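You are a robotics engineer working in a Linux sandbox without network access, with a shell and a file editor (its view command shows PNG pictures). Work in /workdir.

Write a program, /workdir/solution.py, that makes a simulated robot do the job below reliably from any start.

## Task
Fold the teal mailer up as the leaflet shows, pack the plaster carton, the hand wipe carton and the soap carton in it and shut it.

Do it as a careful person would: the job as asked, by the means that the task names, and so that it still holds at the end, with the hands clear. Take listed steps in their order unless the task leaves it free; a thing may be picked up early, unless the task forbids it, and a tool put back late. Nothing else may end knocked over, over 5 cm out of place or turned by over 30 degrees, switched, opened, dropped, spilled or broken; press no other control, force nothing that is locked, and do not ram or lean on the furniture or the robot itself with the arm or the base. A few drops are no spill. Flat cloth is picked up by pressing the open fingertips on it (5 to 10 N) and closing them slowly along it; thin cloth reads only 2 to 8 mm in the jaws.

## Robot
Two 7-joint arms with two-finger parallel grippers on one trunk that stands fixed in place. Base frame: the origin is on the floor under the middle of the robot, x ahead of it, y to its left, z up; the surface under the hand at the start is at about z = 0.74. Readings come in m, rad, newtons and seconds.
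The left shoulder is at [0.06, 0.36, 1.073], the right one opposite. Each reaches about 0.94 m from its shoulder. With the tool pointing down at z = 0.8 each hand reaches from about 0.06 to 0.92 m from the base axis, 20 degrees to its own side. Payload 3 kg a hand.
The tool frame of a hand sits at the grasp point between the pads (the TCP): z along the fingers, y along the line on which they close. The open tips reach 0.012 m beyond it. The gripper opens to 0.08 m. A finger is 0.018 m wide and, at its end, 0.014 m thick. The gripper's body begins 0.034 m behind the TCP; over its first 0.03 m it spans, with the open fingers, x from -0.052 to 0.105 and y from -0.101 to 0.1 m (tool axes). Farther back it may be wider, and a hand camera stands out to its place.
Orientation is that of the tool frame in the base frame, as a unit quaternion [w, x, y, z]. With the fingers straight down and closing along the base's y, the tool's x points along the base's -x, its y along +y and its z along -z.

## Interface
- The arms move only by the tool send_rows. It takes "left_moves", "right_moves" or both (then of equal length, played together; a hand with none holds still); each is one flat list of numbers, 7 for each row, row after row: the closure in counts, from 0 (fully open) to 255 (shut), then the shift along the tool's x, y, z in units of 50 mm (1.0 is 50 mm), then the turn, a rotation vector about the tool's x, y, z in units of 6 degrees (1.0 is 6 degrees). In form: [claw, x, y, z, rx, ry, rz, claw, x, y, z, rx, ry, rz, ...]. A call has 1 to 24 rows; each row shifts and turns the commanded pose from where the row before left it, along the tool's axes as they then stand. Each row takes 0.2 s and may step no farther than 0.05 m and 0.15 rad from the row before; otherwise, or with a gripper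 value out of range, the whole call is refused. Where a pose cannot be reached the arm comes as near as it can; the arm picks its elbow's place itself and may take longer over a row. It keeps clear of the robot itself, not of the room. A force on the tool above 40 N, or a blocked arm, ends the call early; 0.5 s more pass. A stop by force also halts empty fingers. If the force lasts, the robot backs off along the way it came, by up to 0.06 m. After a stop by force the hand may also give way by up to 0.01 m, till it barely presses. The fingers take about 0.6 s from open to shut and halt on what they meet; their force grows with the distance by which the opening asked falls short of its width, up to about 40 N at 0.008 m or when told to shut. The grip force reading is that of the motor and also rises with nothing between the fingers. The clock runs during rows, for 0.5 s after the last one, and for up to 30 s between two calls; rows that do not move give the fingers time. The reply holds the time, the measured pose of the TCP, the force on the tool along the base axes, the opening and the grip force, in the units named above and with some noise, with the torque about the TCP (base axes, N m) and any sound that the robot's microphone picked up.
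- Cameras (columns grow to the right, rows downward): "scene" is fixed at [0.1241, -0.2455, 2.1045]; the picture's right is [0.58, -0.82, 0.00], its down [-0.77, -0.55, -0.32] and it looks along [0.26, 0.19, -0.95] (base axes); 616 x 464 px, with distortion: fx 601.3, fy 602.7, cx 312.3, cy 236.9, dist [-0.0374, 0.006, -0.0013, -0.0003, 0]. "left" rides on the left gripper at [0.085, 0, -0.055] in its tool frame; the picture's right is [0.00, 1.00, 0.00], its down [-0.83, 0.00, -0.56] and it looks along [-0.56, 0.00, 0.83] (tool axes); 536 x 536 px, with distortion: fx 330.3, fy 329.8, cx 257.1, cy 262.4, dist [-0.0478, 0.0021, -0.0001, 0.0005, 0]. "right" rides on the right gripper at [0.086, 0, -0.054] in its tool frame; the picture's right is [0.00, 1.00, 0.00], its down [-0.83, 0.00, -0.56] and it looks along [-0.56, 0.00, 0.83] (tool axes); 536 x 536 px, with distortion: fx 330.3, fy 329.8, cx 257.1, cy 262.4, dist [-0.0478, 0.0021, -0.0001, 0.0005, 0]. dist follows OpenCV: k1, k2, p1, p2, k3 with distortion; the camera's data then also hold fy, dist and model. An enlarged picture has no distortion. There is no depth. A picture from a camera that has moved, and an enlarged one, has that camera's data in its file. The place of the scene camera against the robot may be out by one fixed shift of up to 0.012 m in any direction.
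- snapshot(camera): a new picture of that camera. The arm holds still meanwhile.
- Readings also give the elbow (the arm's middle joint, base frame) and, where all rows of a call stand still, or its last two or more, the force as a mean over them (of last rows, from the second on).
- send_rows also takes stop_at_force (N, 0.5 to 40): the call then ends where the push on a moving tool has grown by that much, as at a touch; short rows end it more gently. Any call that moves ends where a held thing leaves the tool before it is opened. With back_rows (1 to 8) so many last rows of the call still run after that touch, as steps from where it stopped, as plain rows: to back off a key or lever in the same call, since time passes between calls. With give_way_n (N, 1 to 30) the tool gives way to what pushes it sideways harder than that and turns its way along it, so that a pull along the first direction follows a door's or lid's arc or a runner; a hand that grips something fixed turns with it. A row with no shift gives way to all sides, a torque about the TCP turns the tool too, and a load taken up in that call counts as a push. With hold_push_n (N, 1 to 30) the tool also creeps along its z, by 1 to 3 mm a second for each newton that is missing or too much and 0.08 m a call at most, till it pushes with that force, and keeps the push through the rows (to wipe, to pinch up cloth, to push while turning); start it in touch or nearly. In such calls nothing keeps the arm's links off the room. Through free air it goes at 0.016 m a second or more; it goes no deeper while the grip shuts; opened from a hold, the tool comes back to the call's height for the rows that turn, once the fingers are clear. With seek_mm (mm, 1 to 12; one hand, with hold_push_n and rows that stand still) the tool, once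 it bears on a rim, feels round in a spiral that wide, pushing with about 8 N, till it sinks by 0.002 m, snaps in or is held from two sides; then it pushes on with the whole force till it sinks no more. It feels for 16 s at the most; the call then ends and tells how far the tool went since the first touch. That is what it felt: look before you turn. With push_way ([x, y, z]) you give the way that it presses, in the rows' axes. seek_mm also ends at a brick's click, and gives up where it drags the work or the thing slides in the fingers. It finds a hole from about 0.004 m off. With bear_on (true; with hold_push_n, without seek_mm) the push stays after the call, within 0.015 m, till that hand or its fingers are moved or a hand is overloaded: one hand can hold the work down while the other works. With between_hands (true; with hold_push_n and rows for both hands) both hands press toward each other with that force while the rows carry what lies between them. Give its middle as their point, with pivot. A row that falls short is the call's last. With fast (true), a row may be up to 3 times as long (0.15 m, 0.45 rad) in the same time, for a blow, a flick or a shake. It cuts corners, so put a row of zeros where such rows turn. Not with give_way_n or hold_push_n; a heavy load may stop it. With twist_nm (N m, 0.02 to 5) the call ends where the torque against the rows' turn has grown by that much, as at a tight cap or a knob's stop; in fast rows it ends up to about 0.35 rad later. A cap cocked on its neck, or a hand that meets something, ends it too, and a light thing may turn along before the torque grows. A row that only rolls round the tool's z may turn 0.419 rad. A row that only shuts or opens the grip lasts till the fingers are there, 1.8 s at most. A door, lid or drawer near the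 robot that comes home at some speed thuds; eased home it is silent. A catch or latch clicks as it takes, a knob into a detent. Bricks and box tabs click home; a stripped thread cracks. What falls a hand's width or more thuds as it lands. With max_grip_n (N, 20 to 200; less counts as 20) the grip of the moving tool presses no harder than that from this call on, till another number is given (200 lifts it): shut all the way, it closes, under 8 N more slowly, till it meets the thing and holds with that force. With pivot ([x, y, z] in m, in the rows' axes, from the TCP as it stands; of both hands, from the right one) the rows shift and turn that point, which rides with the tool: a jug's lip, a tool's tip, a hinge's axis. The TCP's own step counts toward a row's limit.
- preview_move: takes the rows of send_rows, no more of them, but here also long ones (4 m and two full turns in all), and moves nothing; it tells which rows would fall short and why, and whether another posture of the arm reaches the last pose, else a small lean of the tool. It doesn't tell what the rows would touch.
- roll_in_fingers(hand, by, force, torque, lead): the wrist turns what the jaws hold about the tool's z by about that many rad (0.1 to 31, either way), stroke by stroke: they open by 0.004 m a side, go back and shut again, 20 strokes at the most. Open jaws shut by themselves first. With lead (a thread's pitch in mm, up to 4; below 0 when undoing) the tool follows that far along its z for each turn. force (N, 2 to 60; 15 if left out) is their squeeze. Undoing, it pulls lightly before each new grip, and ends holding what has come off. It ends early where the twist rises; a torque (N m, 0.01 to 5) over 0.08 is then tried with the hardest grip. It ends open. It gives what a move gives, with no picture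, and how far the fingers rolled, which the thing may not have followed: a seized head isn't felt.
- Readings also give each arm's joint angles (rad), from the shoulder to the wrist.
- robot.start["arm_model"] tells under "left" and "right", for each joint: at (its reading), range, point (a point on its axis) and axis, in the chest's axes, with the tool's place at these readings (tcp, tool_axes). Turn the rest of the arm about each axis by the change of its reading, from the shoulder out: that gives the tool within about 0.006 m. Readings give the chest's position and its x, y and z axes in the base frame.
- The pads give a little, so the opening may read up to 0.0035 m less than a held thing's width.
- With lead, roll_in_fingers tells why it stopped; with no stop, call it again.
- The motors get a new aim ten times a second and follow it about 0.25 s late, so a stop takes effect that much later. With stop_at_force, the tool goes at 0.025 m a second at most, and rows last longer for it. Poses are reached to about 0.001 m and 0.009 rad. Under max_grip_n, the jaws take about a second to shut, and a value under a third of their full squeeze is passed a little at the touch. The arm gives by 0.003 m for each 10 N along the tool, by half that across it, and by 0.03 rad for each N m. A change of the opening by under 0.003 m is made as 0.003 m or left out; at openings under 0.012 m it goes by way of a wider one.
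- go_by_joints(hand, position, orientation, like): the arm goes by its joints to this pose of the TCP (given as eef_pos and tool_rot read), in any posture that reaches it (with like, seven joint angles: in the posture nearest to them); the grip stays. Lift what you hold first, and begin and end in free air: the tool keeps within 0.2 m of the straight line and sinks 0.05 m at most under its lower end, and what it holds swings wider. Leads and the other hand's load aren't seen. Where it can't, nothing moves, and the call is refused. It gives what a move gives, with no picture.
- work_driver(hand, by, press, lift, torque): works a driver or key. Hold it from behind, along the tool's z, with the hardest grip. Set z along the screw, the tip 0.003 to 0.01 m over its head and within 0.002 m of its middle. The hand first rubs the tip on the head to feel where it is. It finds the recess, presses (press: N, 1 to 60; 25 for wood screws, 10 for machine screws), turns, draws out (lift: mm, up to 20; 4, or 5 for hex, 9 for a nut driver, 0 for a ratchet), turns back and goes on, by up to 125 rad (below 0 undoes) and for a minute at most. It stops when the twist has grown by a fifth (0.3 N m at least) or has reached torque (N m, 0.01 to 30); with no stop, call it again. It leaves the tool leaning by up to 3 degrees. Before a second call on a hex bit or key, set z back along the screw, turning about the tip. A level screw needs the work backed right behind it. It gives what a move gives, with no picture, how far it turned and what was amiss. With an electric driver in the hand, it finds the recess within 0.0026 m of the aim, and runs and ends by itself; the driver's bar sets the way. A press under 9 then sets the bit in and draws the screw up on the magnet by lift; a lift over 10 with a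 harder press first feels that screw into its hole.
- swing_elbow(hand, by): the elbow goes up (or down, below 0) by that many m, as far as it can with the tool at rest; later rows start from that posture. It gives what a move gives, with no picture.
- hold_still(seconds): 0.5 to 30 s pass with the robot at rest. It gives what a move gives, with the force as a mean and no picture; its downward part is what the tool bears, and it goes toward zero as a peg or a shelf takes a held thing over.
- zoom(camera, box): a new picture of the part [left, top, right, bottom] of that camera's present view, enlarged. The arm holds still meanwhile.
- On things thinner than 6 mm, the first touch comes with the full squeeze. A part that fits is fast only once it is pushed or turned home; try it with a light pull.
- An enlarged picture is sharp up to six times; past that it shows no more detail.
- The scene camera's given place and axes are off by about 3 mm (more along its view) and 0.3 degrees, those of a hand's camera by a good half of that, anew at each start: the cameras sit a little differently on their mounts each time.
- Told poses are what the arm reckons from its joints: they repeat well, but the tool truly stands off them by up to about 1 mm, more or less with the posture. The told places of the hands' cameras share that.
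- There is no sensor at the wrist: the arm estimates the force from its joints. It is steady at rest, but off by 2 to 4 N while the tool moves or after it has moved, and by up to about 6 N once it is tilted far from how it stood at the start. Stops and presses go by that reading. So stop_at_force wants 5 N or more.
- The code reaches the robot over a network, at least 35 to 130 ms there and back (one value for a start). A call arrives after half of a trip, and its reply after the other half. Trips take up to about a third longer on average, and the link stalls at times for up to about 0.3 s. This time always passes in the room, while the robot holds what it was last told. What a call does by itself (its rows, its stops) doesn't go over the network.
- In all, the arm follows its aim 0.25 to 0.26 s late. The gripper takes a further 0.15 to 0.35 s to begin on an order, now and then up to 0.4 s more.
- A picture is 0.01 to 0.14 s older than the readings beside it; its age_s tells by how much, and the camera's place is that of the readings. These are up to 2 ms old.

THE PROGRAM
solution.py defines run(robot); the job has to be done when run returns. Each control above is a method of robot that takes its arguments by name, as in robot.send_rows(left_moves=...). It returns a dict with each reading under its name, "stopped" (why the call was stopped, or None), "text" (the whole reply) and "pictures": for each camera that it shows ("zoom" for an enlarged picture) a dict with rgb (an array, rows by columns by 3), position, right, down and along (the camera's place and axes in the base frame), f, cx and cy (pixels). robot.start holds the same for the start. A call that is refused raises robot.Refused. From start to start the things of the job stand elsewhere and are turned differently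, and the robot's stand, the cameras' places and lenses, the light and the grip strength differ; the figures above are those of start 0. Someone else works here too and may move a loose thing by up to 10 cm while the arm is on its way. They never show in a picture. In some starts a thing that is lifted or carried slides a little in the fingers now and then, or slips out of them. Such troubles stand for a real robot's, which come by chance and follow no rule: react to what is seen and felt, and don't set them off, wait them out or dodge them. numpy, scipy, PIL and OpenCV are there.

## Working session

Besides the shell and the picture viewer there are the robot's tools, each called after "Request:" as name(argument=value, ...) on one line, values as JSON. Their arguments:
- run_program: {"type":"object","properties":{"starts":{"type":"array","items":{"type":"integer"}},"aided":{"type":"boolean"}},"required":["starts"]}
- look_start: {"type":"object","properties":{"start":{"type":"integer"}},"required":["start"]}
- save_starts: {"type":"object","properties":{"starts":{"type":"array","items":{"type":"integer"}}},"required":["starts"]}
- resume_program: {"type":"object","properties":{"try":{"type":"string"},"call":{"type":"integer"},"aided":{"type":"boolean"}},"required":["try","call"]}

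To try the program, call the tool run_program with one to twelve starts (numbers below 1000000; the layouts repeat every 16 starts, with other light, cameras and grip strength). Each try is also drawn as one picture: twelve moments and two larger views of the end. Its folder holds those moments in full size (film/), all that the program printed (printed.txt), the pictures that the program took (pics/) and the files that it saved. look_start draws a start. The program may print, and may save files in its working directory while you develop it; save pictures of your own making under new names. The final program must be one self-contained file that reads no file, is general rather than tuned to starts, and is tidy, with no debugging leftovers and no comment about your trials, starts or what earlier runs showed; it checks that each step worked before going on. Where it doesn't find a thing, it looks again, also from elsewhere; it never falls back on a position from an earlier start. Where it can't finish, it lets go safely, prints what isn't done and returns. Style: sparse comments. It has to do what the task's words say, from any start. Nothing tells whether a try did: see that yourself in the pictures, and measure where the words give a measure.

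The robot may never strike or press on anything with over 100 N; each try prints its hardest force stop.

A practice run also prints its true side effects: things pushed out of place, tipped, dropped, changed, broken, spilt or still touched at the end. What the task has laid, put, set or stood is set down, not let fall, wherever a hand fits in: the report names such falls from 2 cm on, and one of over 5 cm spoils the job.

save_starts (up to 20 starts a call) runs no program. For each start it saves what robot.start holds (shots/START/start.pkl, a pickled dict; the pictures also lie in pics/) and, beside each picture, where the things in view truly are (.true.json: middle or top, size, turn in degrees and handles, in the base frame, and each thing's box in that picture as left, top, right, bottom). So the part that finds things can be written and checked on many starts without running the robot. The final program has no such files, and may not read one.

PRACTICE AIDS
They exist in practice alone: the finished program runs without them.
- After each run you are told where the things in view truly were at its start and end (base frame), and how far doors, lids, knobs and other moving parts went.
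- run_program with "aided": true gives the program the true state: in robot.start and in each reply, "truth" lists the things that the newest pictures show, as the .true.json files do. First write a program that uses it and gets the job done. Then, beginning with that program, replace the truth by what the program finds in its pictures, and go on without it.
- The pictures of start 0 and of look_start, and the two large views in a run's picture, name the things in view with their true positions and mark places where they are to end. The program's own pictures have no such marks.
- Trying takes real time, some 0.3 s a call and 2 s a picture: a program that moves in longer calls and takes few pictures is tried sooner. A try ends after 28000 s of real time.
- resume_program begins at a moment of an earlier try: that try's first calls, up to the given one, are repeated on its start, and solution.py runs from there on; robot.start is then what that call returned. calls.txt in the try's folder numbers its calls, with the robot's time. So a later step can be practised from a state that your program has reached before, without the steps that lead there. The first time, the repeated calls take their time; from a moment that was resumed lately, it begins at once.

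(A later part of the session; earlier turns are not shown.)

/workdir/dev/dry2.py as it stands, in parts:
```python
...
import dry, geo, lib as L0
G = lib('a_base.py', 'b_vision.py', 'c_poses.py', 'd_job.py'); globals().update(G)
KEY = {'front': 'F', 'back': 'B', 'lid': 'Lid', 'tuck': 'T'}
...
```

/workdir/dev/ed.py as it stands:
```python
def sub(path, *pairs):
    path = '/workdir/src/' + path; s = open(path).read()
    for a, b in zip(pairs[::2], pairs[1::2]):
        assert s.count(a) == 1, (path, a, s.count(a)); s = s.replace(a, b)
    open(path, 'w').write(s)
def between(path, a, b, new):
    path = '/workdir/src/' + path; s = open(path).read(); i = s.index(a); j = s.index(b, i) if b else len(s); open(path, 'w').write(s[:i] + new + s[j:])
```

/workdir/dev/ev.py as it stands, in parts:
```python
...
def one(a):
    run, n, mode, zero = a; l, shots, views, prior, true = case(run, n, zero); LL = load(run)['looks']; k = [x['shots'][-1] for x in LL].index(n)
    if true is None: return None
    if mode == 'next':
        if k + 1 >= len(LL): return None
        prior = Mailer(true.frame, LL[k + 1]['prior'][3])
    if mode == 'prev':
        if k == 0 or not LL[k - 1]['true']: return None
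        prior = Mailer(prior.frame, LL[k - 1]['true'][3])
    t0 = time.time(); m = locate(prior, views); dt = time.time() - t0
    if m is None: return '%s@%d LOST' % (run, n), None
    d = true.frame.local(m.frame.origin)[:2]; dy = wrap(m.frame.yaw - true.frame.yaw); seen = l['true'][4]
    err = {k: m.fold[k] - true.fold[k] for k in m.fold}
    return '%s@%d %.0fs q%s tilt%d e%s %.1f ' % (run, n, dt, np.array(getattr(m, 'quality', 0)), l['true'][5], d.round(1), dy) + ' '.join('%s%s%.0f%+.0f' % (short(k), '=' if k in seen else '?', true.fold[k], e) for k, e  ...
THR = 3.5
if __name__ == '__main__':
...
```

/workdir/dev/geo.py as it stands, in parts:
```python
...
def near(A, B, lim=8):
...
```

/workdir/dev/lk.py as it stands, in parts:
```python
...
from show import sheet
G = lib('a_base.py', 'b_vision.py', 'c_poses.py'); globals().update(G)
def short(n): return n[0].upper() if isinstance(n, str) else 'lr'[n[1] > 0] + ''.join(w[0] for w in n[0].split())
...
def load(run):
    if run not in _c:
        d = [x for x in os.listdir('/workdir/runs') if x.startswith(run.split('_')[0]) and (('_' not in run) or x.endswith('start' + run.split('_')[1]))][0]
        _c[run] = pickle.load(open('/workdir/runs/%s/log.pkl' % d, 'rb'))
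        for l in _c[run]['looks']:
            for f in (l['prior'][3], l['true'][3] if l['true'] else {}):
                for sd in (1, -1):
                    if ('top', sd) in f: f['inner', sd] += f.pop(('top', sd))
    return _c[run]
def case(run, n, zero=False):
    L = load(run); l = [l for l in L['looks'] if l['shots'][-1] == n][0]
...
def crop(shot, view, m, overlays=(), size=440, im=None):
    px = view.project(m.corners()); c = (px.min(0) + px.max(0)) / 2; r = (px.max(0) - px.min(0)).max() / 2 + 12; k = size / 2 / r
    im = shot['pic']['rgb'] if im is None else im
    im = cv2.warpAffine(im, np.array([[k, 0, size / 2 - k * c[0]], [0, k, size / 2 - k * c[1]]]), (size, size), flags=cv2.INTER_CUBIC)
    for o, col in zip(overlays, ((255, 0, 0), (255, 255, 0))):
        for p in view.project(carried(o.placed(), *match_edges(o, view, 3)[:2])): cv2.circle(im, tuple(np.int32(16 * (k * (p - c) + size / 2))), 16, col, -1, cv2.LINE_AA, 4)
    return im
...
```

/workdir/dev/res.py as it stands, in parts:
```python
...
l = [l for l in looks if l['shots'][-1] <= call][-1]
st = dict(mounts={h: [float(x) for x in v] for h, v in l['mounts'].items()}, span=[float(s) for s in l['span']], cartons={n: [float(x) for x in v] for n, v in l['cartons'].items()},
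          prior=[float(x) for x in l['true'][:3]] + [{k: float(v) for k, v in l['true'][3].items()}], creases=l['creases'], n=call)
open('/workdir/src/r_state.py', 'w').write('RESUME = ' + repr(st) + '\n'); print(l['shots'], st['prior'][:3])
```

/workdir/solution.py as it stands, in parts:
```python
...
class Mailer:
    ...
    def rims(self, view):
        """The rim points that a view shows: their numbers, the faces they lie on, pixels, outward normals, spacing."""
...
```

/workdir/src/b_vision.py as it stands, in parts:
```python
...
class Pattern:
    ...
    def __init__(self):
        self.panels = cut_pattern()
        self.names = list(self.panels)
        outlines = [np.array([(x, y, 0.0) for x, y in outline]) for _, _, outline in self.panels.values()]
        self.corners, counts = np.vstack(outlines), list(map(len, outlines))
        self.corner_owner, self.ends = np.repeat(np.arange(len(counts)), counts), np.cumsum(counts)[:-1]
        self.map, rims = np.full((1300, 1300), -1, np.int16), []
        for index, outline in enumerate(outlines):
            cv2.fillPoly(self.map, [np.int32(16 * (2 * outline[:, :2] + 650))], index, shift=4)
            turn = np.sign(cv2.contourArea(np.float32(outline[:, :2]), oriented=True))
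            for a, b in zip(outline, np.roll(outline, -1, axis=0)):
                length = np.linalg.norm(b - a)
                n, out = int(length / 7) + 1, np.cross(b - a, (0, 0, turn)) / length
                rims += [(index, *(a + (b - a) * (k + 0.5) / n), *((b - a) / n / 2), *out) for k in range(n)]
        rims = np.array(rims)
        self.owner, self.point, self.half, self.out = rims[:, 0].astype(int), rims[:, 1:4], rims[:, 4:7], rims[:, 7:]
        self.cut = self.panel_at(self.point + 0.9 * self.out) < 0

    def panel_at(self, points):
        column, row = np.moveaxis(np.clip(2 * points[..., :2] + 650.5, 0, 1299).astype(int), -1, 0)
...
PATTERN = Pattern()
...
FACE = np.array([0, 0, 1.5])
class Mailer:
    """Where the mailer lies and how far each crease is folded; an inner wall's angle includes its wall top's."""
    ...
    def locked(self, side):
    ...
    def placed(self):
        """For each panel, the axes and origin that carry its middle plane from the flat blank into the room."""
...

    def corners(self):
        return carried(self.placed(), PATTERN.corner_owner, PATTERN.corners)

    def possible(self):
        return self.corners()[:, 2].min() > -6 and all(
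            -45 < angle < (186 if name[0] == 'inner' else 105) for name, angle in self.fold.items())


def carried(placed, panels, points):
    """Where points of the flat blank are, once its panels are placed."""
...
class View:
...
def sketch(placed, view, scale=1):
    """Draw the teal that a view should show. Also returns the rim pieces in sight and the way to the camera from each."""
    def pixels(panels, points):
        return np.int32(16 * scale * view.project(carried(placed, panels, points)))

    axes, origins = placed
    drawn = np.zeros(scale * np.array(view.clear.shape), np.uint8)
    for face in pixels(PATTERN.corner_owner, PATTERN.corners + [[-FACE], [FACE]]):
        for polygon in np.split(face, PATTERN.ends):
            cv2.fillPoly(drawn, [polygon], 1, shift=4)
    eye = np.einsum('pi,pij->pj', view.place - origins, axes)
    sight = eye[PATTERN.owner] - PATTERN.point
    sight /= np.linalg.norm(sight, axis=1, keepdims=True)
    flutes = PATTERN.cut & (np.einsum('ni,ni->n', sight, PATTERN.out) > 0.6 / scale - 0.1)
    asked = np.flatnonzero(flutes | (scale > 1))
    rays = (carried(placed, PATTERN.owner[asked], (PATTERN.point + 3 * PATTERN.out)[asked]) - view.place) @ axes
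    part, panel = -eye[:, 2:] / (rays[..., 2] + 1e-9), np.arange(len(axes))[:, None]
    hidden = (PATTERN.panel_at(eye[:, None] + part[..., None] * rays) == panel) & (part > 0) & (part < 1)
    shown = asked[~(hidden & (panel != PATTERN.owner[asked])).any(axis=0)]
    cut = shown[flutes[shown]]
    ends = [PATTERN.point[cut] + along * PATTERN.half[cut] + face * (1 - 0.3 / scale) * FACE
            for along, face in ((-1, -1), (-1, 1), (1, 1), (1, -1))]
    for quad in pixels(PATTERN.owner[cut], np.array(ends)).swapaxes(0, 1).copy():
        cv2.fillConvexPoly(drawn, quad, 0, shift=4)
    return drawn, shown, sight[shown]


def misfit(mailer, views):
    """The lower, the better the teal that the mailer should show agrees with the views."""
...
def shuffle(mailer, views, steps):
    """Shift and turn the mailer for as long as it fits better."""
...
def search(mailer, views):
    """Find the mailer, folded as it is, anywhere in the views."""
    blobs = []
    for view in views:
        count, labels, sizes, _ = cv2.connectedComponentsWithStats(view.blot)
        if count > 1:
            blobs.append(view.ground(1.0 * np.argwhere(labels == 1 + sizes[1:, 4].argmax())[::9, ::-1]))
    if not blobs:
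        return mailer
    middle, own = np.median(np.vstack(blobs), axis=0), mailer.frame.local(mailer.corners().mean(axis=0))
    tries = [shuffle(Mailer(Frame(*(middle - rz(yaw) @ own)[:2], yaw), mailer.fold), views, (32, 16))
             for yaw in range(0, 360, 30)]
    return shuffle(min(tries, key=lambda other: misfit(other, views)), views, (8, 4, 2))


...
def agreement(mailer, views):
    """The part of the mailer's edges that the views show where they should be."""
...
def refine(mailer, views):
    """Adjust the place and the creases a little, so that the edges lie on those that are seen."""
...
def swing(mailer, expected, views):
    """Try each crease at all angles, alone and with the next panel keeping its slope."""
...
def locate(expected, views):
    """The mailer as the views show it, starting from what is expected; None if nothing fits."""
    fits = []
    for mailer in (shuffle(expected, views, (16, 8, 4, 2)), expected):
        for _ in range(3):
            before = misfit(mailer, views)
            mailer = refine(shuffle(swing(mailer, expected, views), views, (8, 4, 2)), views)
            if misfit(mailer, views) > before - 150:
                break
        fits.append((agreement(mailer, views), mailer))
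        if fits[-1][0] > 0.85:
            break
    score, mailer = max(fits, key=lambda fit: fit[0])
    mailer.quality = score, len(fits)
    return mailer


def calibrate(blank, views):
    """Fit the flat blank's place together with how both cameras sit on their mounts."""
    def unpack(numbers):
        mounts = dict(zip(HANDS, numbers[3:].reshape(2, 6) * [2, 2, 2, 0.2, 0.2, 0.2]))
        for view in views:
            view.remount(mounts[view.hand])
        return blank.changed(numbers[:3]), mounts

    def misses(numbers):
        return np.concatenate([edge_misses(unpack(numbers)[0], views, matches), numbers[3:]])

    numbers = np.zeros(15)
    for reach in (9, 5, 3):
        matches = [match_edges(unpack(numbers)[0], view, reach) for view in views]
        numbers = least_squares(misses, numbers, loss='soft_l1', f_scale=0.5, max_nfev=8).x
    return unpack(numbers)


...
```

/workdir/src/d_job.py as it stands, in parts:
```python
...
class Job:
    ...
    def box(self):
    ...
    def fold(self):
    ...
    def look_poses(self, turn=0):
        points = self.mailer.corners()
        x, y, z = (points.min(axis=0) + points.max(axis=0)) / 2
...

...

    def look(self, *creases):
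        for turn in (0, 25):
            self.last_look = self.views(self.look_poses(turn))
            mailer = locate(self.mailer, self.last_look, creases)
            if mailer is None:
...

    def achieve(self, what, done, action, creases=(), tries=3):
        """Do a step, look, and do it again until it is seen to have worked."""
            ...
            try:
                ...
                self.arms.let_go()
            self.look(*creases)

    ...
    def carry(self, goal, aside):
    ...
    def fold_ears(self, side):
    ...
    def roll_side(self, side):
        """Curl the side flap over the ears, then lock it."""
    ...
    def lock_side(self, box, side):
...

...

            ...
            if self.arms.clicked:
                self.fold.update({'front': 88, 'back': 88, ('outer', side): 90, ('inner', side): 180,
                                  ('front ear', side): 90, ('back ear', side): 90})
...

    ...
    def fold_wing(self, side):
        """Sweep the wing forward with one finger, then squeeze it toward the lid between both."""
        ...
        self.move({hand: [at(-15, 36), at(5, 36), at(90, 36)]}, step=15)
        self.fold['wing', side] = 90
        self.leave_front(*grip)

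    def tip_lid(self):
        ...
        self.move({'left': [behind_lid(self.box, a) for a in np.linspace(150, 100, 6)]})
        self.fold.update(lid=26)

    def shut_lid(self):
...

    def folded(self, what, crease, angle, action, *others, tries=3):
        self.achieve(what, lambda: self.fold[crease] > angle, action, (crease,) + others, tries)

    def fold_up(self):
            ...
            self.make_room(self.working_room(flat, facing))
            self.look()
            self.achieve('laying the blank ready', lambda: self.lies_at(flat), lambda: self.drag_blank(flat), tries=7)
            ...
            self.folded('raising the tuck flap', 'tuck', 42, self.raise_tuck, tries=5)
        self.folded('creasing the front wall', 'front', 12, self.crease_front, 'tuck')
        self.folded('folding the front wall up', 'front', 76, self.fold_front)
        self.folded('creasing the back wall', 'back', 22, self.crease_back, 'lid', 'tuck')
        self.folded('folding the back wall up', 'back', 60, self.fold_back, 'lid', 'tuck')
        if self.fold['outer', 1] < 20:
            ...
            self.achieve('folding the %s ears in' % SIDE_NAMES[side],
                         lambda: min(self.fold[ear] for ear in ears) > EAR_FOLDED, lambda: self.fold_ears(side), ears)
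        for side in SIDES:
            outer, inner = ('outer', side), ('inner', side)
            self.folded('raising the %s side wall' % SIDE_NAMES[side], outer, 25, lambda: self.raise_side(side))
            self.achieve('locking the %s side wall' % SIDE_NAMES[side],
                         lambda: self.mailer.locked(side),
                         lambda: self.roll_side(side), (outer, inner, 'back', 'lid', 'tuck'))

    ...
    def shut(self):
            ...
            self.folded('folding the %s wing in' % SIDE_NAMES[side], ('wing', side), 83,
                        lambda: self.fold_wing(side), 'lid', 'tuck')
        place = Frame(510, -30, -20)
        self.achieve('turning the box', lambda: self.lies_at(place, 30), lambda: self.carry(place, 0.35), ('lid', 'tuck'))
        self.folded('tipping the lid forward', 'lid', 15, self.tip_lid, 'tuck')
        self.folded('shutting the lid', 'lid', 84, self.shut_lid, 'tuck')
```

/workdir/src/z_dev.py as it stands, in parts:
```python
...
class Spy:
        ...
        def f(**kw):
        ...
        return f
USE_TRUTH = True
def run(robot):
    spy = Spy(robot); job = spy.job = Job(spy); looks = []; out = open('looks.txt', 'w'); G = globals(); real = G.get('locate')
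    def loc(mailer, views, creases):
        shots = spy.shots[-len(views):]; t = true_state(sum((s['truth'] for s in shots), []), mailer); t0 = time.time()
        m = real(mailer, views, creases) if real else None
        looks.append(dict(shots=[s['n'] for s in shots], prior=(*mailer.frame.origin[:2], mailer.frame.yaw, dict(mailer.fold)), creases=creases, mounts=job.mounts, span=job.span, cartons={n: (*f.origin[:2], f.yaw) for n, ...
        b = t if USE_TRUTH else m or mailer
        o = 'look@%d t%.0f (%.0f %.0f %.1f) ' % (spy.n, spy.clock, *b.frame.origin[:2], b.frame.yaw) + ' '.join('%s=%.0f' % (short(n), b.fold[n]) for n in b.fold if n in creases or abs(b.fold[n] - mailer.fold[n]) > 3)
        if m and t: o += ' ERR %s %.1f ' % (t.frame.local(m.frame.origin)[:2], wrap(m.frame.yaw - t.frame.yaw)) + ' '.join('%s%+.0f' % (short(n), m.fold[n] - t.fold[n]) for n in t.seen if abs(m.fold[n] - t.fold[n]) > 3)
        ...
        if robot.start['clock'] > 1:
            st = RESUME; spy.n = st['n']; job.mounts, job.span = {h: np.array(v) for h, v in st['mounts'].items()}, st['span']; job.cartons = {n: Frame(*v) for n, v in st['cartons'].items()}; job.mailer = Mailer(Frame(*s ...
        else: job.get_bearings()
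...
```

View /workdir/tmp/ov.png

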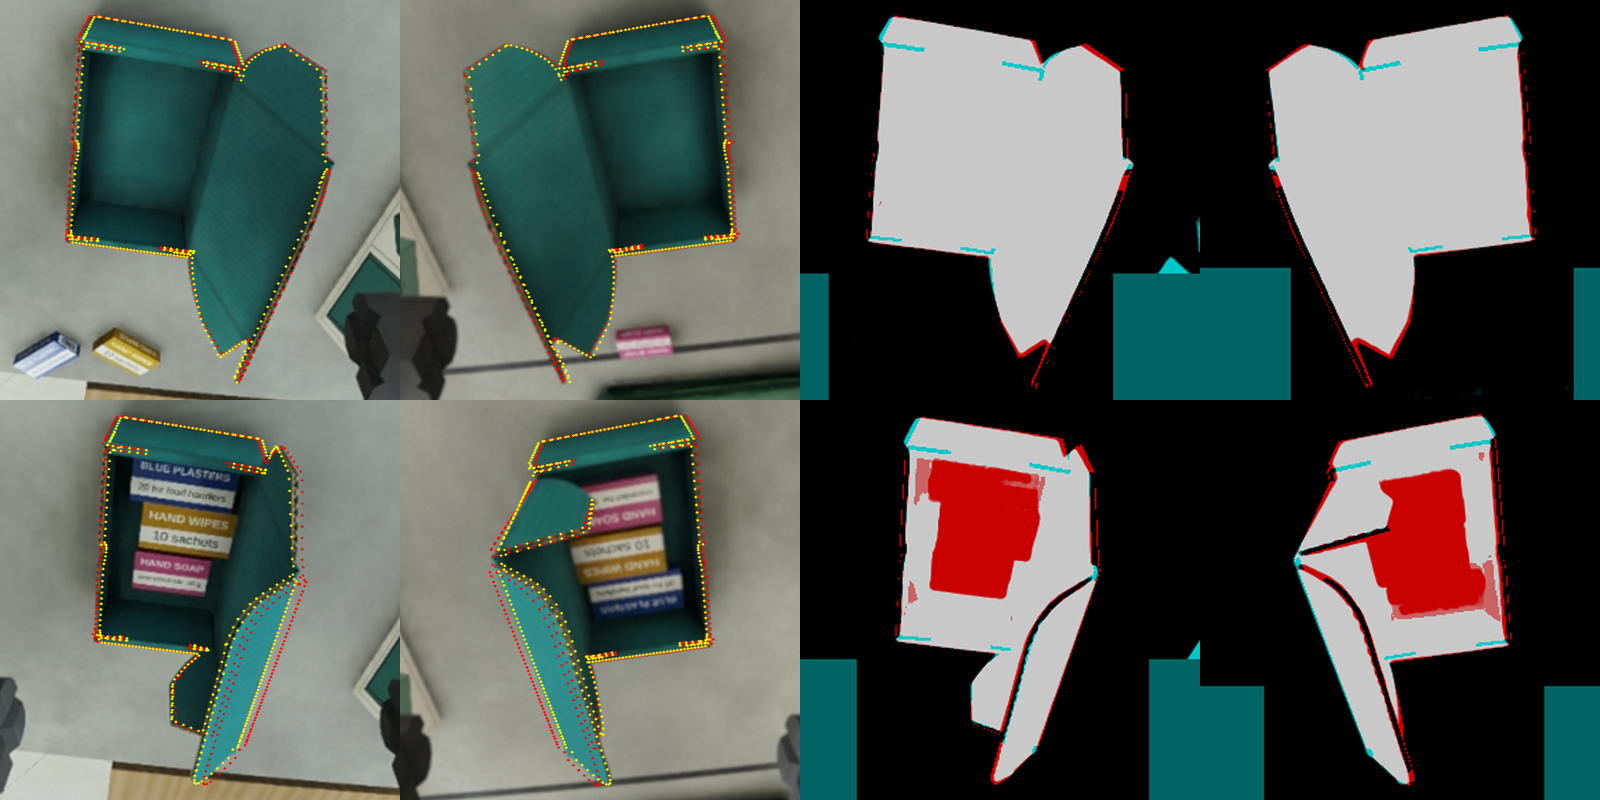

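```bash
cd /workdir && python3 - <<'E'
import sys; sys.path.insert(0,'dev')
from ed import *
sub('b_vision.py', """        outlines = [np.array([(x, y, 0.0) for x, y in outline]) for _, _, outline in self.panels.values()]
        self.corners, counts = np.vstack(outlines), list(map(len, outlines))
        self.corner_owner, self.ends = np.repeat(np.arange(len(counts)), counts), np.cumsum(counts)[:-1]
""", "", "        for index, outline in enumerate(outlines):\n", "        for index, (_, _, outline) in enumerate(self.panels.values()):\n            outline = np.array([(x, y, 0.0) for x, y in outline])\n",
"        self.cut = self.panel_at(self.point + 0.9 * self.out) < 0\n", "        self.cut = self.panel_at(self.point + 0.9 * self.out) < 0\n        self.ends = np.flatnonzero(np.diff(self.owner)) + 1\n",
"    def corners(self):\n        return carried(self.placed(), PATTERN.corner_owner, PATTERN.corners)", "    def rims(self):\n        return carried(self.placed(), PATTERN.owner, PATTERN.point)",
"self.corners()[:, 2]", "self.rims()[:, 2]", "mailer.corners().mean", "mailer.rims().mean",
"pixels(PATTERN.corner_owner, PATTERN.corners + [[-FACE], [FACE]])", "pixels(PATTERN.owner, PATTERN.point - PATTERN.half + [[-FACE], [FACE]])",
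"(PATTERN.point + 3 * PATTERN.out)[asked]", "(PATTERN.point + 0.3 * PATTERN.out)[asked]", "face * (1 - 0.3 / scale) * FACE", "face * FACE")
sub('d_job.py', "self.mailer.corners()", "self.mailer.rims()", "'front': 88, 'back': 88,", "'front': 89.5, 'back': 89.5,")
s=open('dev/lk.py').read()
s=s.replace("m.corners()","m.rims()").replace("f.pop(('top', sd))\n","f.pop(('top', sd))\n                if max(f['inner', 1], f['inner', -1]) > 160: f['front'] = f['back'] = 89.5\n")
open('dev/lk.py','w').write(s)
E
export OMP_NUM_THREADS=1 OPENBLAS_NUM_THREADS=1; time python3 dev/ev.py 071_13@130-230 074@200-243 075@300-331 076@340-400; python3 dev/ov.py 074@243 076@388 fit mask
```

```text
071_13@135 7s q[0.94 1.  ] tilt0 e[0.6 0.8] 0.1 ro=0-5 ri?0+10
071_13@152 4s q[0.94 1.  ] tilt0 e[0.5 0.6] 0.4 B?73-6 li?0+5
071_13@170 4s q[0.94 1.  ] tilt0 e[0.1 0.7] 0.4 
071_13@185 7s q[0.94 1.  ] tilt0 e[0.5 0.4] 0.3 B?73-6 ri=3+4 li?0-4
074@208 4s q[0.91 1.  ] tilt0 e[0.3 0.8] 0.6 
074@223 5s q[0.9 1. ] tilt0 e[0.1 2.2] 0.6 
074@243 2s q[0.88 1.  ] tilt0 e[0.2 2.4] 0.1 
075@312 2s q[0.9 1. ] tilt0 e[0.1 2.9] 0.2 
075@331 3s q[0.93 1.  ] tilt0 e[0.3 2.8] 0.4 
076@354 3s q[0.94 1.  ] tilt0 e[-0.1  2.7] 0.1 
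076@365 2s q[0.87 1.  ] tilt0 e[0.6 0.3] 0.1 
076@372 3s q[0.87 1.  ] tilt0 e[ 0.5 -0.2] -0.0 
076@388 1s q[0.92 1.  ] tilt0 e[ 0.8 -0.4] 0.1 
13 mean [0.34 1.24 0.25] rms [0.42 1.7  0.31] max [0.8  2.92 0.59]
real	0m26.125s
user	0m49.675s
sys	0m0.536s
```

View /workdir/tmp/ov.png

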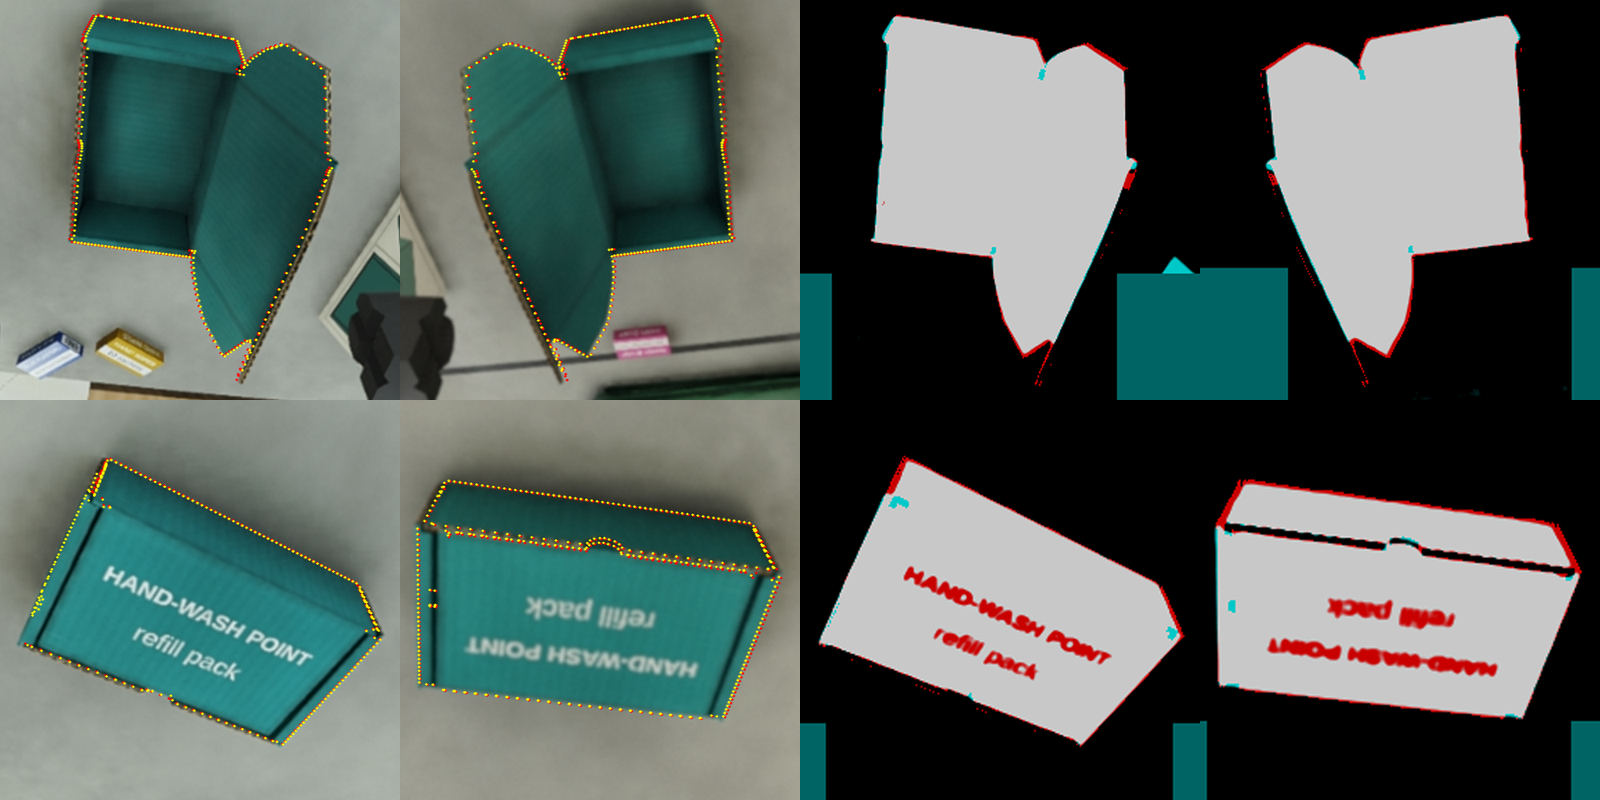

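```bash
cd /workdir && export OMP_NUM_THREADS=1 OPENBLAS_NUM_THREADS=1; sed -i 's/^THR = 3.5/THR = 5.5/' dev/ev.py; echo plain; python3 dev/ev.py 071_0@0-240 071_5@0-220 quiet; echo zero; python3 dev/ev.py 071_0@90-240 071_5@60-220 quiet zero | tail -4; echo next; python3 dev/ev.py 071_5@60-220 073 074@180-243 075@312-331 076@340-400 quiet next; echo prev; python3 dev/ev.py 071_5@60-220 073 074@180-243 075@312-331 076@340-400 quiet prev
```

```text
plain
071_0@131 7s q[0.78 2.  ] tilt0 e[0.3 0.5] 0.2 li=-0+9
071_0@188 5s q[0.94 1.  ] tilt0 e[-0.8  0. ] 0.1 B?72-6 ri?0-6 lo=0-6 li?-0+15
071_0@205 5s q[0.93 1.  ] tilt0 e[-0.5 -0.3] -0.0 B?72-7 ri?0-10 lo=0-6 li?-0+15
30 mean [-0.25  0.46  0.06] rms [0.51 0.85 0.14] max [1.11 1.61 0.33]
zero
071_5@184 5s q[0.91 1.  ] tilt0 e[ 0.6 -0.7] 0.3 ro=0-7 ri?1+15
071_5@202 7s q[0.94 1.  ] tilt0 e[ 0.4 -0.7] 0.6 ro=0-7 ri?1+15
071_5@217 5s q[0.93 1.  ] tilt0 e[ 0.5 -1. ] 0.2 B?73-6 ro=37-7 ri=8+15
22 mean [-0.62 -0.42  0.05] rms [1.08 0.89 0.23] max [2.17 1.95 0.63]
next
074@188 6s q[0.94 1.  ] tilt0 e[0.6 0.4] 0.3 B?73-6 ri=3+10
074@223 4s q[0.9 1. ] tilt0 e[0.1 2.3] 0.6 li=3+6
074@243 2s q[0.87 1.  ] tilt0 e[0.2 2.4] 0.1 
075@312 2s q[0.9 1. ] tilt0 e[0.1 2.9] 0.2 
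075@331 3s q[0.93 1.  ] tilt0 e[0.3 2.8] 0.4 
076@354 3s q[0.94 1.  ] tilt0 e[-0.1  2.7] 0.1 
23 mean [-0.02  0.99  0.14] rms [0.53 1.42 0.24] max [1.25 2.89 0.57]
prev
074@208 17s q[0.79 2.  ] tilt0 e[0.4 0.8] 0.6 rfe=90-71 rbe=90-66 ro=90+14 ri=179-155
074@223 6s q[0.9 1. ] tilt0 e[0.1 2.3] 0.6 
074@243 15s q[0.73 2.  ] tilt0 e[0.1 2.4] 0.1 lfe?90+11 lbe?90+12 lo=90+12 li=179-156
075@312 5s q[0.9 1. ] tilt0 e[0.1 2.9] 0.2 
075@331 7s q[0.93 1.  ] tilt0 e[0.3 2.2] 0.3 
076@354 3s q[0.94 1.  ] tilt0 e[-0.1  2.7] 0.1 
076@372 11s q[0.48 2.  ] tilt0 e[  1.2 -19.8] 0.3 T=49+7 rw=92+6 lw=92+10
23 mean [0.04 0.09 0.13] rms [0.61 4.35 0.23] max [ 1.18 19.8   0.59]
```

```bash
cd /workdir && python3 - <<'E'
import sys; sys.path.insert(0,'dev')
from ed import *
between('b_vision.py', "    fits = []\n", "def calibrate", '''    fits, near = [], shuffle(expected, views, (16, 8, 4, 2))
    for mailer in [near, expected] + [Mailer(near.frame.sub(0, y), near.fold) for y in (20, -20, 40, -40)]:
        for _ in range(3):
            before = misfit(mailer, views)
            mailer = refine(shuffle(swing(mailer, expected, views), views, (8, 4, 2)), views)
            if misfit(mailer, views) > before - 150:
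                break
        fits.append((agreement(mailer, views), mailer))
        if fits[-1][0] > 0.83 - 0.03 * len(fits):
            break
    score, mailer = max(fits, key=lambda fit: fit[0])
    return mailer if score > 0.65 else None


''')
sub('d_job.py', "def look(self, *creases):", "def look(self):", "locate(self.mailer, self.last_look, creases)", "locate(self.mailer, self.last_look)",
"action, creases=(), tries=3):", "action, tries=3):", "self.look(*creases)", "self.look()",
"""action, *others, tries=3):
        self.achieve(what, lambda: self.fold[crease] > angle, action, (crease,) + others, tries)""", """action, tries=3):
        self.achieve(what, lambda: self.fold[crease] > angle, action, tries)""",
"self.crease_front, 'tuck')", "self.crease_front)", "self.crease_back, 'lid', 'tuck')", "self.crease_back)", "self.fold_back, 'lid', 'tuck')", "self.fold_back)",
"self.fold_ears(side), ears)", "self.fold_ears(side))",
"""            outer, inner = ('outer', side), ('inner', side)
""", "", "SIDE_NAMES[side], outer, 25", "SIDE_NAMES[side], ('outer', side), 25",
"""                         lambda: self.mailer.locked(side),
                         lambda: self.roll_side(side), (outer, inner, 'back', 'lid', 'tuck'))""", """                         lambda: self.mailer.locked(side), lambda: self.roll_side(side))""",
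"self.fold_wing(side), 'lid', 'tuck')", "self.fold_wing(side))", "self.carry(place, 0.35), ('lid', 'tuck'))", "self.carry(place, 0.35))",
"self.tip_lid, 'tuck')", "self.tip_lid)", "self.shut_lid, 'tuck')", "self.shut_lid)",
"        self.fold['wing', side] = 90\n", "        self.fold.update({('wing', side): 91, 'lid': -5})\n",
"        self.fold.update(lid=26)\n", "        self.mailer.frame = self.box.sub(0, -25)\n        self.fold.update(lid=22)\n")
sub('z_dev.py', "def loc(mailer, views, creases):", "def loc(mailer, views):", "real(mailer, views, creases)", "real(mailer, views)", "creases=creases, ", "",
"if n in creases or abs(b.fold[n] - mailer.fold[n]) > 3)", "if abs(b.fold[n] - last.get(n, 0)) > 3); last.update(b.fold)\n        if m: o += ' q%.2f %.0fs' % (agreement(m, views), time.time() - t0)",
"looks = [];", "looks = []; last = {};", "job.look(*st['creases'])", "job.look()", "USE_TRUTH = True", "USE_TRUTH = False", "> 3)\n        print(o", "> 5)\n        print(o",
"true=t and", "found=m and (*m.frame.origin[:2], m.frame.yaw, dict(m.fold)), true=t and")
s=open('dev/res.py').read().replace(" creases=l['creases'],","").replace("l['true'][:3]","best[:3]").replace("l['true'][3]","best[3]").replace("st = dict(","best = l.get('found') or l['true']\nst = dict("); open('dev/res.py','w').write(s)
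s=open('dev/ev.py').read().replace("np.array(getattr(m, 'quality', 0))","'%.2f' % agreement(m, views)"); open('dev/ev.py','w').write(s)
E
export OMP_NUM_THREADS=1 OPENBLAS_NUM_THREADS=1; python3 dev/ev.py 076@372 prev;  python3 dev/ev.py 071_0@131 071_0@289 071_13@235; python3 dev/cal.py 071_start0 071_start5 071_start13 | grep blank; src/mk.sh a_base.py b_vision.py c_poses.py d_job.py r_state.py z_dev.py; cat dev/dry2.py | head -50
```

```text
076@372 9s q0.87 tilt0 e[ 0.4 -0.2] -0.0 
1 mean [ 0.44 -0.18 -0.01] rms [0.44 0.18 0.01] max [0.44 0.18 0.01]
071_0@131 6s q0.78 tilt0 e[0.3 0.5] 0.2 li=-0+9
071_0@289 31s q0.66 tilt41 e[ -1.  -15.5] -0.8 F=83+12 B=67-41 T?36+53 rfe=84-95 rbe=79-46 ro=49-20 ri=111-36 lfe=86-90 lo?0+10 li?-0+10
071_13@235 LOST
3 mean [-0.33 -7.5  -0.3 ] rms [ 0.73 10.99  0.56] max [ 0.98 15.53  0.77]
071_start0 blank err [ 0.6  -0.48] -0.07 {'left': array([-1.51,  1.7 , -0.05, -0.22,  0.09, -0.18]), 'right': array([-0.77,  5.06, -1.07,  0.09, -0.04,  0.12])}
071_start5 blank err [0.11 0.47] -0.11 {'left': array([ 1.29,  0.33, -1.76, -0.05,  0.15,  0.16]), 'right': array([ 1.9 ,  1.12, -1.07, -0.04, -0.05,  0.  ])}
071_start13 blank err [ 1.13 -0.03] 0.22 {'left': array([ 0.75,  3.73,  0.52, -0.06,  0.1 , -0.38]), 'right': array([-0.93,  0.56,  1.63, -0.05,  0.17, -0.23])}
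"""Dry run of the job with expected folds in place of looks."""
import sys, json; sys.path.insert(0, '/workdir/dev')
from vt import *
import dry, geo, lib as L0
G = lib('a_base.py', 'b_vision.py', 'c_poses.py', 'd_job.py'); globals().update(G)
KEY = {'front': 'F', 'back': 'B', 'lid': 'Lid', 'tuck': 'T'}
for s, e in ((1, 'r'), (-1, 'l')): KEY.update({('front ear', s): e + 'fe', ('back ear', s): e + 'be', ('wing', s): e + 'w', ('outer', s): e + 'o', ('top', s): e + 't', ('inner', s): e + 'i'})
class R(dry.Fake):
    def send_rows(s, **kw):
        j = s.job; s.F = L0.Frame(j.box.origin / 1000, j.box.yaw); s.card = {KEY[k]: v for k, v in j.fold.items()}
        r = super().send_rows(**kw); r['text'] = 'heard: click'
        for h in HANDS:
            if s.width and r[h + '_opening'] < 0.001 and h + '_moves' in kw: r[h + '_opening'] = s.width / 1000
        return r
    def go_by_joints(s, hand, position, orientation, like): s.put(hand, np.array(position), L0.quat(orientation)); return dict(s.d)
    def swing_elbow(s, **k): return dict(s.d)
def go(n, mute):
    T = {}
    for c in ('scene', 'left', 'right'): T.update({t['name']: t for t in json.load(open('/workdir/shots/%d/pics/000_%s.true.json' % (n, c)))['things']})
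    fr = lambda t: Frame(1000 * t['centre'][0], 1000 * t['centre'][1], t['yaw'])
    r = R(n); r.mute = mute; r.width = 0; j = r.job = Job(r); j.mailer = Mailer(fr(T['teal mailer'])); j.cartons = {k: fr(T[k]) for k in CARTONS}
    right = [-580, -530, -530, -530, -580, -430, -480, -480, -530, -360, -430, -360, -380, -530, -480, -480][n]; j.span = right, right + 800
    j.view = lambda h: None; j.arms.elbows_out = lambda: None
    def look(*c): r.width = 0; j.views(j.look_poses())
    j.look = look; j.find = lambda *a: None; j.find_packed = lambda *a: None
    def fc(name, views, span, bottom=0): r.width = CARTONS[name][1]; return (j.cartons[name], 0.5 if not bottom else 9)
    G['find_carton'] = fc
    for h, p in j.survey_poses().items(): j.arms.unfold(h, p)
    return j, r
if __name__ == '__main__':
    if sys.argv[1] == 'park':
        for n in range(16):
            j, r = go(n, True); old = dict(j.cartons); m = np.clip(np.mean(j.span), -110, 0); flat, facing = Frame(510, m - 50, -20), Frame(530, m, -90)
            room = j.working_room(flat, facing); j.make_room(room)
            print(n, [(p, round(pl[-1].yaw)) for p, pl in plan_drags(j.box, flat)], *['%s%s%.0f' % (k[0], '' if old[k] is v else v.origin[:2].astype(int), clearance(room, k, v)) for k, v in j.cartons.items()])
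    else:
        j, r = go(int(sys.argv[1]), False); j.fold_up(); j.fill(); j.shut(); print(r.d['clock'])
```

```bash
cd /workdir && sed -i 's/score > 0.65 else None/score > 0.7 else None/' src/b_vision.py && src/mk.sh a_base.py b_vision.py c_poses.py d_job.py r_state.py z_dev.py && python3 -c "import solution"
```

```text
(no output)
```

Request:
run_program(starts=[0,5,9], aided=true)

```text
start 0: the program ran to its end; ended at 333 s after 115 calls; force stops 2, the hardest at 40 N; side effects: none; picture: runs/077_start0/film.png
truly, at the start (base frame, m): teal mailer middle [0.519, -0.082, 0.741], turned 75.0 degrees; plaster carton middle [0.383, -0.421, 0.748], turned 111.0 degrees; teal mailer inside top [0.515, -0.081, 0.743], turned 75.0 degrees; hand wipe carton middle [0.496, -0.496, 0.748], turned 161.0 degrees; soap carton middle [0.415, 0.149, 0.748], turned 72.0 degrees; teal mailer left inner wall middle [0.467, -0.269, 0.741], turned to 0.0 degrees (shut 90.0, open 0.0); teal mailer left wall top middle [0.476, -0.238, 0.741], turned to 0.0 degrees (shut 90.0, open 0.0); teal mailer right lid wing middle [0.379, 0.072, 0.741], turned to 0.0 degrees (shut 90.0, open 0.0); teal mailer right back ear middle [0.469, 0.06, 0.741], turned to 0.0 degrees (shut 90.0, open 0.0); teal mailer left outer wall middle [0.484, -0.207, 0.741], turned to -0.0 degrees (shut 90.0, open 0.0); teal mailer lid middle [0.351, -0.035, 0.741], turned to -0.0 degrees (shut 90.0, open 0.0); teal mailer back wall middle [0.434, -0.058, 0.741], turned to -0.0 degrees (shut 90.0, open 0.0); teal mailer left front ear middle [0.57, -0.224, 0.741], turned to -0.0 degrees (shut 90.0, open 0.0); teal mailer left back ear middle [0.403, -0.178, 0.741], turned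 to 0.0 degrees (shut 90.0, open 0.0); teal mailer right outer wall middle [0.554, 0.043, 0.741], turned to -0.0 degrees (shut 90.0, open 0.0); teal mailer tuck flap middle [0.271, -0.013, 0.741], turned to -0.0 degrees (shut 90.0, open 0.0)
truly, at the end (base frame, m): teal mailer middle [0.498, -0.165, 0.742], turned -3.0 degrees; plaster carton middle [0.383, -0.421, 0.748], turned 111.0 degrees; teal mailer inside top [0.499, -0.161, 0.743], turned -3.0 degrees; hand wipe carton middle [0.496, -0.496, 0.748], turned 161.0 degrees; soap carton middle [0.688, 0.188, 0.748], turned 0.0 degrees; teal mailer front wall middle [0.494, -0.253, 0.742], turned to 0.0 degrees (shut 90.0, open 0.0); teal mailer tuck flap middle [0.512, 0.092, 0.742], turned to 0.0 degrees (shut 90.0, open 0.0); teal mailer lid middle [0.508, 0.009, 0.742], turned to 0.0 degrees (shut 90.0, open 0.0); teal mailer left lid wing middle [0.397, 0.016, 0.742], turned to 0.1 degrees (shut 90.0, open 0.0); teal mailer left front ear middle [0.37, -0.245, 0.742], turned to 0.5 degrees (shut 90.0, open 0.0); teal mailer left outer wall middle [0.368, -0.158, 0.742], turned to 0.0 degrees (shut 90.0, open 0.0); teal mailer back wall middle [0.503, -0.077, 0.741], turned to 0.0 degrees (shut 90.0, open 0.0); teal mailer right front ear middle [0.617, -0.258, 0.742], turned to 0.0 degrees (shut 90.0, open 0.0); teal mailer left wall top middle [0.336, -0.156, 0.742], turned to -0.1 degrees (shut 90.0, open 0.0); teal mailer right lid wing middle [0.618, 0.005, 0.742], turned to 0.1 degrees (shut 90.0, open 0.0); teal mailer left back ear middle [0.38, -0.072, 0.742], turned to 0.1 degrees (shut 90.0, open 0.0)
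truly, parts that move: teal mailer left inner wall turns from 90 (shut) to 0 (open) degrees: 0 at the start, 0 to 0.1 on the way, 0.1 at the end; teal mailer left wall top turns from 90 (shut) to 0 (open) degrees: 0 at the start, -0.1 to 0 on the way, -0.1 at the end; teal mailer right lid wing turns from 90 (shut) to 0 (open) degrees: 0 at the start, 0 to 0.1 on the way, 0.1 at the end; teal mailer right back ear turns from 90 (shut) to 0 (open) degrees: 0 at the start, 0 to 0.3 on the way, 0.3 at the end; teal mailer left outer wall turns from 90 (shut) to 0 (open) degrees: -0 at the start, -0 to 0.1 on the way, 0 at the end; teal mailer lid turns from 90 (shut) to 0 (open) degrees: -0 at the start, -0 to -0 on the way, 0 at the end; teal mailer back wall turns from 90 (shut) to 0 (open) degrees: -0 at the start, -0 to -0 on the way, 0 at the end; teal mailer left front ear turns from 90 (shut) to 0 (open) degrees: -0 at the start, -0 to 0.5 on the way, 0.5 at the end
laying the blank ready: the left hand fell short
laying the blank ready: the left hand fell short
laying the blank ready: the left hand fell short
laying the blank ready: the left hand fell short
laying the blank ready: the left hand fell short
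GAVE UP GiveUp('laying the blank ready')

start 5: the program ran to its end; ended at 728 s after 359 calls; force stops 2, the hardest at 40 N; side effects: none; picture: runs/077_start5/film.png
truly, at the start (base frame, m): teal mailer middle [0.537, 0.024, 0.741], turned -98.0 degrees; plaster carton middle [0.382, -0.226, 0.748], turned -114.0 degrees; teal mailer inside top [0.541, 0.023, 0.743], turned -98.0 degrees; hand wipe carton middle [0.523, -0.311, 0.748], turned -146.0 degrees; soap carton middle [0.386, 0.25, 0.748], turned -46.0 degrees; teal mailer left front ear middle [0.469, 0.159, 0.741], turned to -0.0 degrees (shut 90.0, open 0.0); teal mailer left wall top middle [0.56, 0.185, 0.741], turned to 0.0 degrees (shut 90.0, open 0.0); teal mailer left inner wall middle [0.564, 0.216, 0.741], turned to 0.0 degrees (shut 90.0, open 0.0); teal mailer left outer wall middle [0.555, 0.153, 0.741], turned to -0.0 degrees (shut 90.0, open 0.0); teal mailer right inner wall middle [0.509, -0.168, 0.741], turned to 0.0 degrees (shut 90.0, open 0.0); teal mailer right wall top middle [0.514, -0.137, 0.741], turned to 0.0 degrees (shut 90.0, open 0.0); teal mailer right back ear middle [0.605, -0.111, 0.741], turned to 0.0 degrees (shut 90.0, open 0.0); teal mailer front wall middle [0.45, 0.036, 0.741], turned to 0.0 degrees (shut 90.0, open 0.0); teal mailer left back ear middle [0.64, 0.134, 0.741], turned to 0.0 degrees (shut 90.0, open 0.0); teal mailer right outer wall middle [0.518, -0.105, 0.741], turned to -0.0 degrees (shut 90.0, open 0.0); teal mailer right lid wing middle [0.695, -0.111, 0.741], turned to 0.0 degrees (shut 90.0, open 0.0)
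truly, at the end (base frame, m): teal mailer middle [0.539, -0.027, 0.741], turned -90.0 degrees; plaster carton middle [0.548, 0.016, 0.751], turned 180.0 degrees; teal mailer inside top [0.543, -0.027, 0.743], turned -90.0 degrees; hand wipe carton middle [0.471, -0.373, 0.748], turned -180.0 degrees; soap carton middle [0.429, 0.309, 0.748], turned 0.0 degrees; teal mailer tuck flap middle [0.629, -0.026, 0.93], turned to 46.7 degrees (shut 90.0, open 0.0); teal mailer right lid wing middle [0.621, -0.137, 0.854], turned to 0.1 degrees (shut 90.0, open 0.0); teal mailer left lid wing middle [0.62, 0.085, 0.854], turned to 0.1 degrees (shut 90.0, open 0.0); teal mailer lid middle [0.62, -0.026, 0.853], turned to -20.3 degrees (shut 90.0, open 0.0); teal mailer right wall top middle [0.54, -0.124, 0.8], turned to 88.9 degrees (shut 90.0, open 0.0); teal mailer left wall top middle [0.539, 0.071, 0.8], turned to 89.6 degrees (shut 90.0, open 0.0); teal mailer right outer wall middle [0.54, -0.128, 0.771], turned to 89.5 degrees (shut 90.0, open 0.0); teal mailer right inner wall middle [0.54, -0.121, 0.771], turned to 90.4 degrees (shut 90.0, open 0.0); teal mailer left outer wall middle [0.539, 0.074, 0.771], turned to 89.5 degrees (shut 90.0, open 0.0); teal mailer left inner wall middle [0.539, 0.067, 0.771], turned to 89.7 degrees (shut 90.0, open 0.0); teal mailer right front ear middle [0.507, -0.124, 0.769], turned to 89.5 degrees (shut 90.0, open 0.0)
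truly, parts that move: teal mailer left front ear turns from 90 (shut) to 0 (open) degrees: -0 at the start, -21.1 to 149.2 on the way, 89.5 at the end; teal mailer left wall top turns from 90 (shut) to 0 (open) degrees: 0 at the start, -0.1 to 98.9 on the way, 89.6 at the end; teal mailer left inner wall turns from 90 (shut) to 0 (open) degrees: 0 at the start, 0 to 102.8 on the way, 89.7 at the end; teal mailer left outer wall turns from 90 (shut) to 0 (open) degrees: -0 at the start, -0 to 90.4 on the way, 89.5 at the end; teal mailer right inner wall turns from 90 (shut) to 0 (open) degrees: 0 at the start, 0 to 111.5 on the way, 90.4 at the end; teal mailer right wall top turns from 90 (shut) to 0 (open) degrees: 0 at the start, -0.1 to 89.4 on the way, 88.9 at the end; teal mailer right back ear turns from 90 (shut) to 0 (open) degrees: 0 at the start, 0 to 145.1 on the way, 89.5 at the end; teal mailer front wall turns from 90 (shut) to 0 (open) degrees: 0 at the start, 0 to 143.9 on the way, 90.3 at the end
packing the hand wipe carton: the hand wipe carton is not where it was seen
packing the hand wipe carton: the hand wipe carton is not where it was seen
packing the hand wipe carton: the hand wipe carton is not where it was seen
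packing the hand wipe carton: the hand wipe carton is not where it was seen
GAVE UP GiveUp('packing the hand wipe carton')

start 9: the program ran to its end; ended at 924 s after 408 calls; force stops 0; side effects: none; picture: runs/077_start9/film.png
truly, at the start (base frame, m): teal mailer middle [0.554, 0.095, 0.741], turned 179.0 degrees; plaster carton middle [0.367, -0.261, 0.748], turned -8.0 degrees; teal mailer inside top [0.554, 0.091, 0.743], turned 179.0 degrees; hand wipe carton middle [0.59, -0.272, 0.748], turned 105.0 degrees; soap carton middle [0.418, 0.295, 0.748], turned 47.0 degrees; teal mailer tuck flap middle [0.549, -0.162, 0.741], turned to -0.0 degrees (shut 90.0, open 0.0); teal mailer front wall middle [0.555, 0.183, 0.741], turned to 0.0 degrees (shut 90.0, open 0.0); teal mailer lid middle [0.551, -0.08, 0.741], turned to -0.0 degrees (shut 90.0, open 0.0); teal mailer right front ear middle [0.432, 0.184, 0.741], turned to -0.0 degrees (shut 90.0, open 0.0); teal mailer right lid wing middle [0.44, -0.079, 0.741], turned to 0.0 degrees (shut 90.0, open 0.0); teal mailer left front ear middle [0.679, 0.179, 0.741], turned to -0.0 degrees (shut 90.0, open 0.0); teal mailer left lid wing middle [0.662, -0.083, 0.741], turned to 0.0 degrees (shut 90.0, open 0.0); teal mailer back wall middle [0.552, 0.007, 0.741], turned to -0.0 degrees (shut 90.0, open 0.0); teal mailer right outer wall middle [0.424, 0.097, 0.741], turned to -0.0 degrees (shut 90.0, open 0.0); teal mailer left outer wall middle [0.684, 0.093, 0.741], turned to -0.0 degrees (shut 90.0, open 0.0); folded staff t-shirt middle [0.489, 0.588, 0.769], turned -89.0 degrees
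truly, at the end (base frame, m): teal mailer left wall top middle [0.374, -0.115, 0.8], turned to 88.0 degrees (shut 90.0, open 0.0); teal mailer lid middle [0.466, -0.149, 0.797], turned to 91.1 degrees (shut 90.0, open 0.0); teal mailer front wall middle [0.445, -0.205, 0.77], turned to 89.2 degrees (shut 90.0, open 0.0); teal mailer tuck flap middle [0.446, -0.202, 0.769], turned to 88.4 degrees (shut 90.0, open 0.0); teal mailer back wall middle [0.486, -0.094, 0.771], turned to 91.2 degrees (shut 90.0, open 0.0); teal mailer right wall top middle [0.557, -0.183, 0.8], turned to 85.5 degrees (shut 90.0, open 0.0); teal mailer left back ear middle [0.385, -0.085, 0.769], turned to 89.5 degrees (shut 90.0, open 0.0); teal mailer left lid wing middle [0.382, -0.118, 0.776], turned to 89.8 degrees (shut 90.0, open 0.0); teal mailer left inner wall middle [0.378, -0.116, 0.771], turned to 91.3 degrees (shut 90.0, open 0.0); teal mailer left outer wall middle [0.371, -0.114, 0.771], turned to 89.5 degrees (shut 90.0, open 0.0); teal mailer right lid wing middle [0.549, -0.18, 0.776], turned to 91.9 degrees (shut 90.0, open 0.0); teal mailer right inner wall middle [0.554, -0.182, 0.772], turned to 93.8 degrees (shut 90.0, open 0.0); teal mailer right outer wall middle [0.56, -0.184, 0.771], turned to 89.5 degrees (shut 90.0, open 0.0)
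truly, parts that move: teal mailer tuck flap turns from 90 (shut) to 0 (open) degrees: -0 at the start, -0 to 114.6 on the way, 88.4 at the end; teal mailer front wall turns from 90 (shut) to 0 (open) degrees: 0 at the start, 0 to 142.1 on the way, 89.2 at the end; teal mailer lid turns from 90 (shut) to 0 (open) degrees: -0 at the start, -45.8 to 91.1 on the way, 91.1 at the end; teal mailer right front ear turns from 90 (shut) to 0 (open) degrees: -0 at the start, -16.2 to 150.4 on the way, 89.5 at the end; teal mailer right lid wing turns from 90 (shut) to 0 (open) degrees: 0 at the start, 0 to 156.1 on the way, 91.9 at the end; teal mailer left front ear turns from 90 (shut) to 0 (open) degrees: -0 at the start, -16.2 to 152.2 on the way, 89.5 at the end; teal mailer left lid wing turns from 90 (shut) to 0 (open) degrees: 0 at the start, 0 to 152.8 on the way, 89.8 at the end; teal mailer back wall turns from 90 (shut) to 0 (open) degrees: -0 at the start, -0.3 to 131.7 on the way, 91.2 at the end
laying the blank ready: the left hand fell short
while letting go: the left hand fell short
while letting go: the left hand fell short
DONE
```

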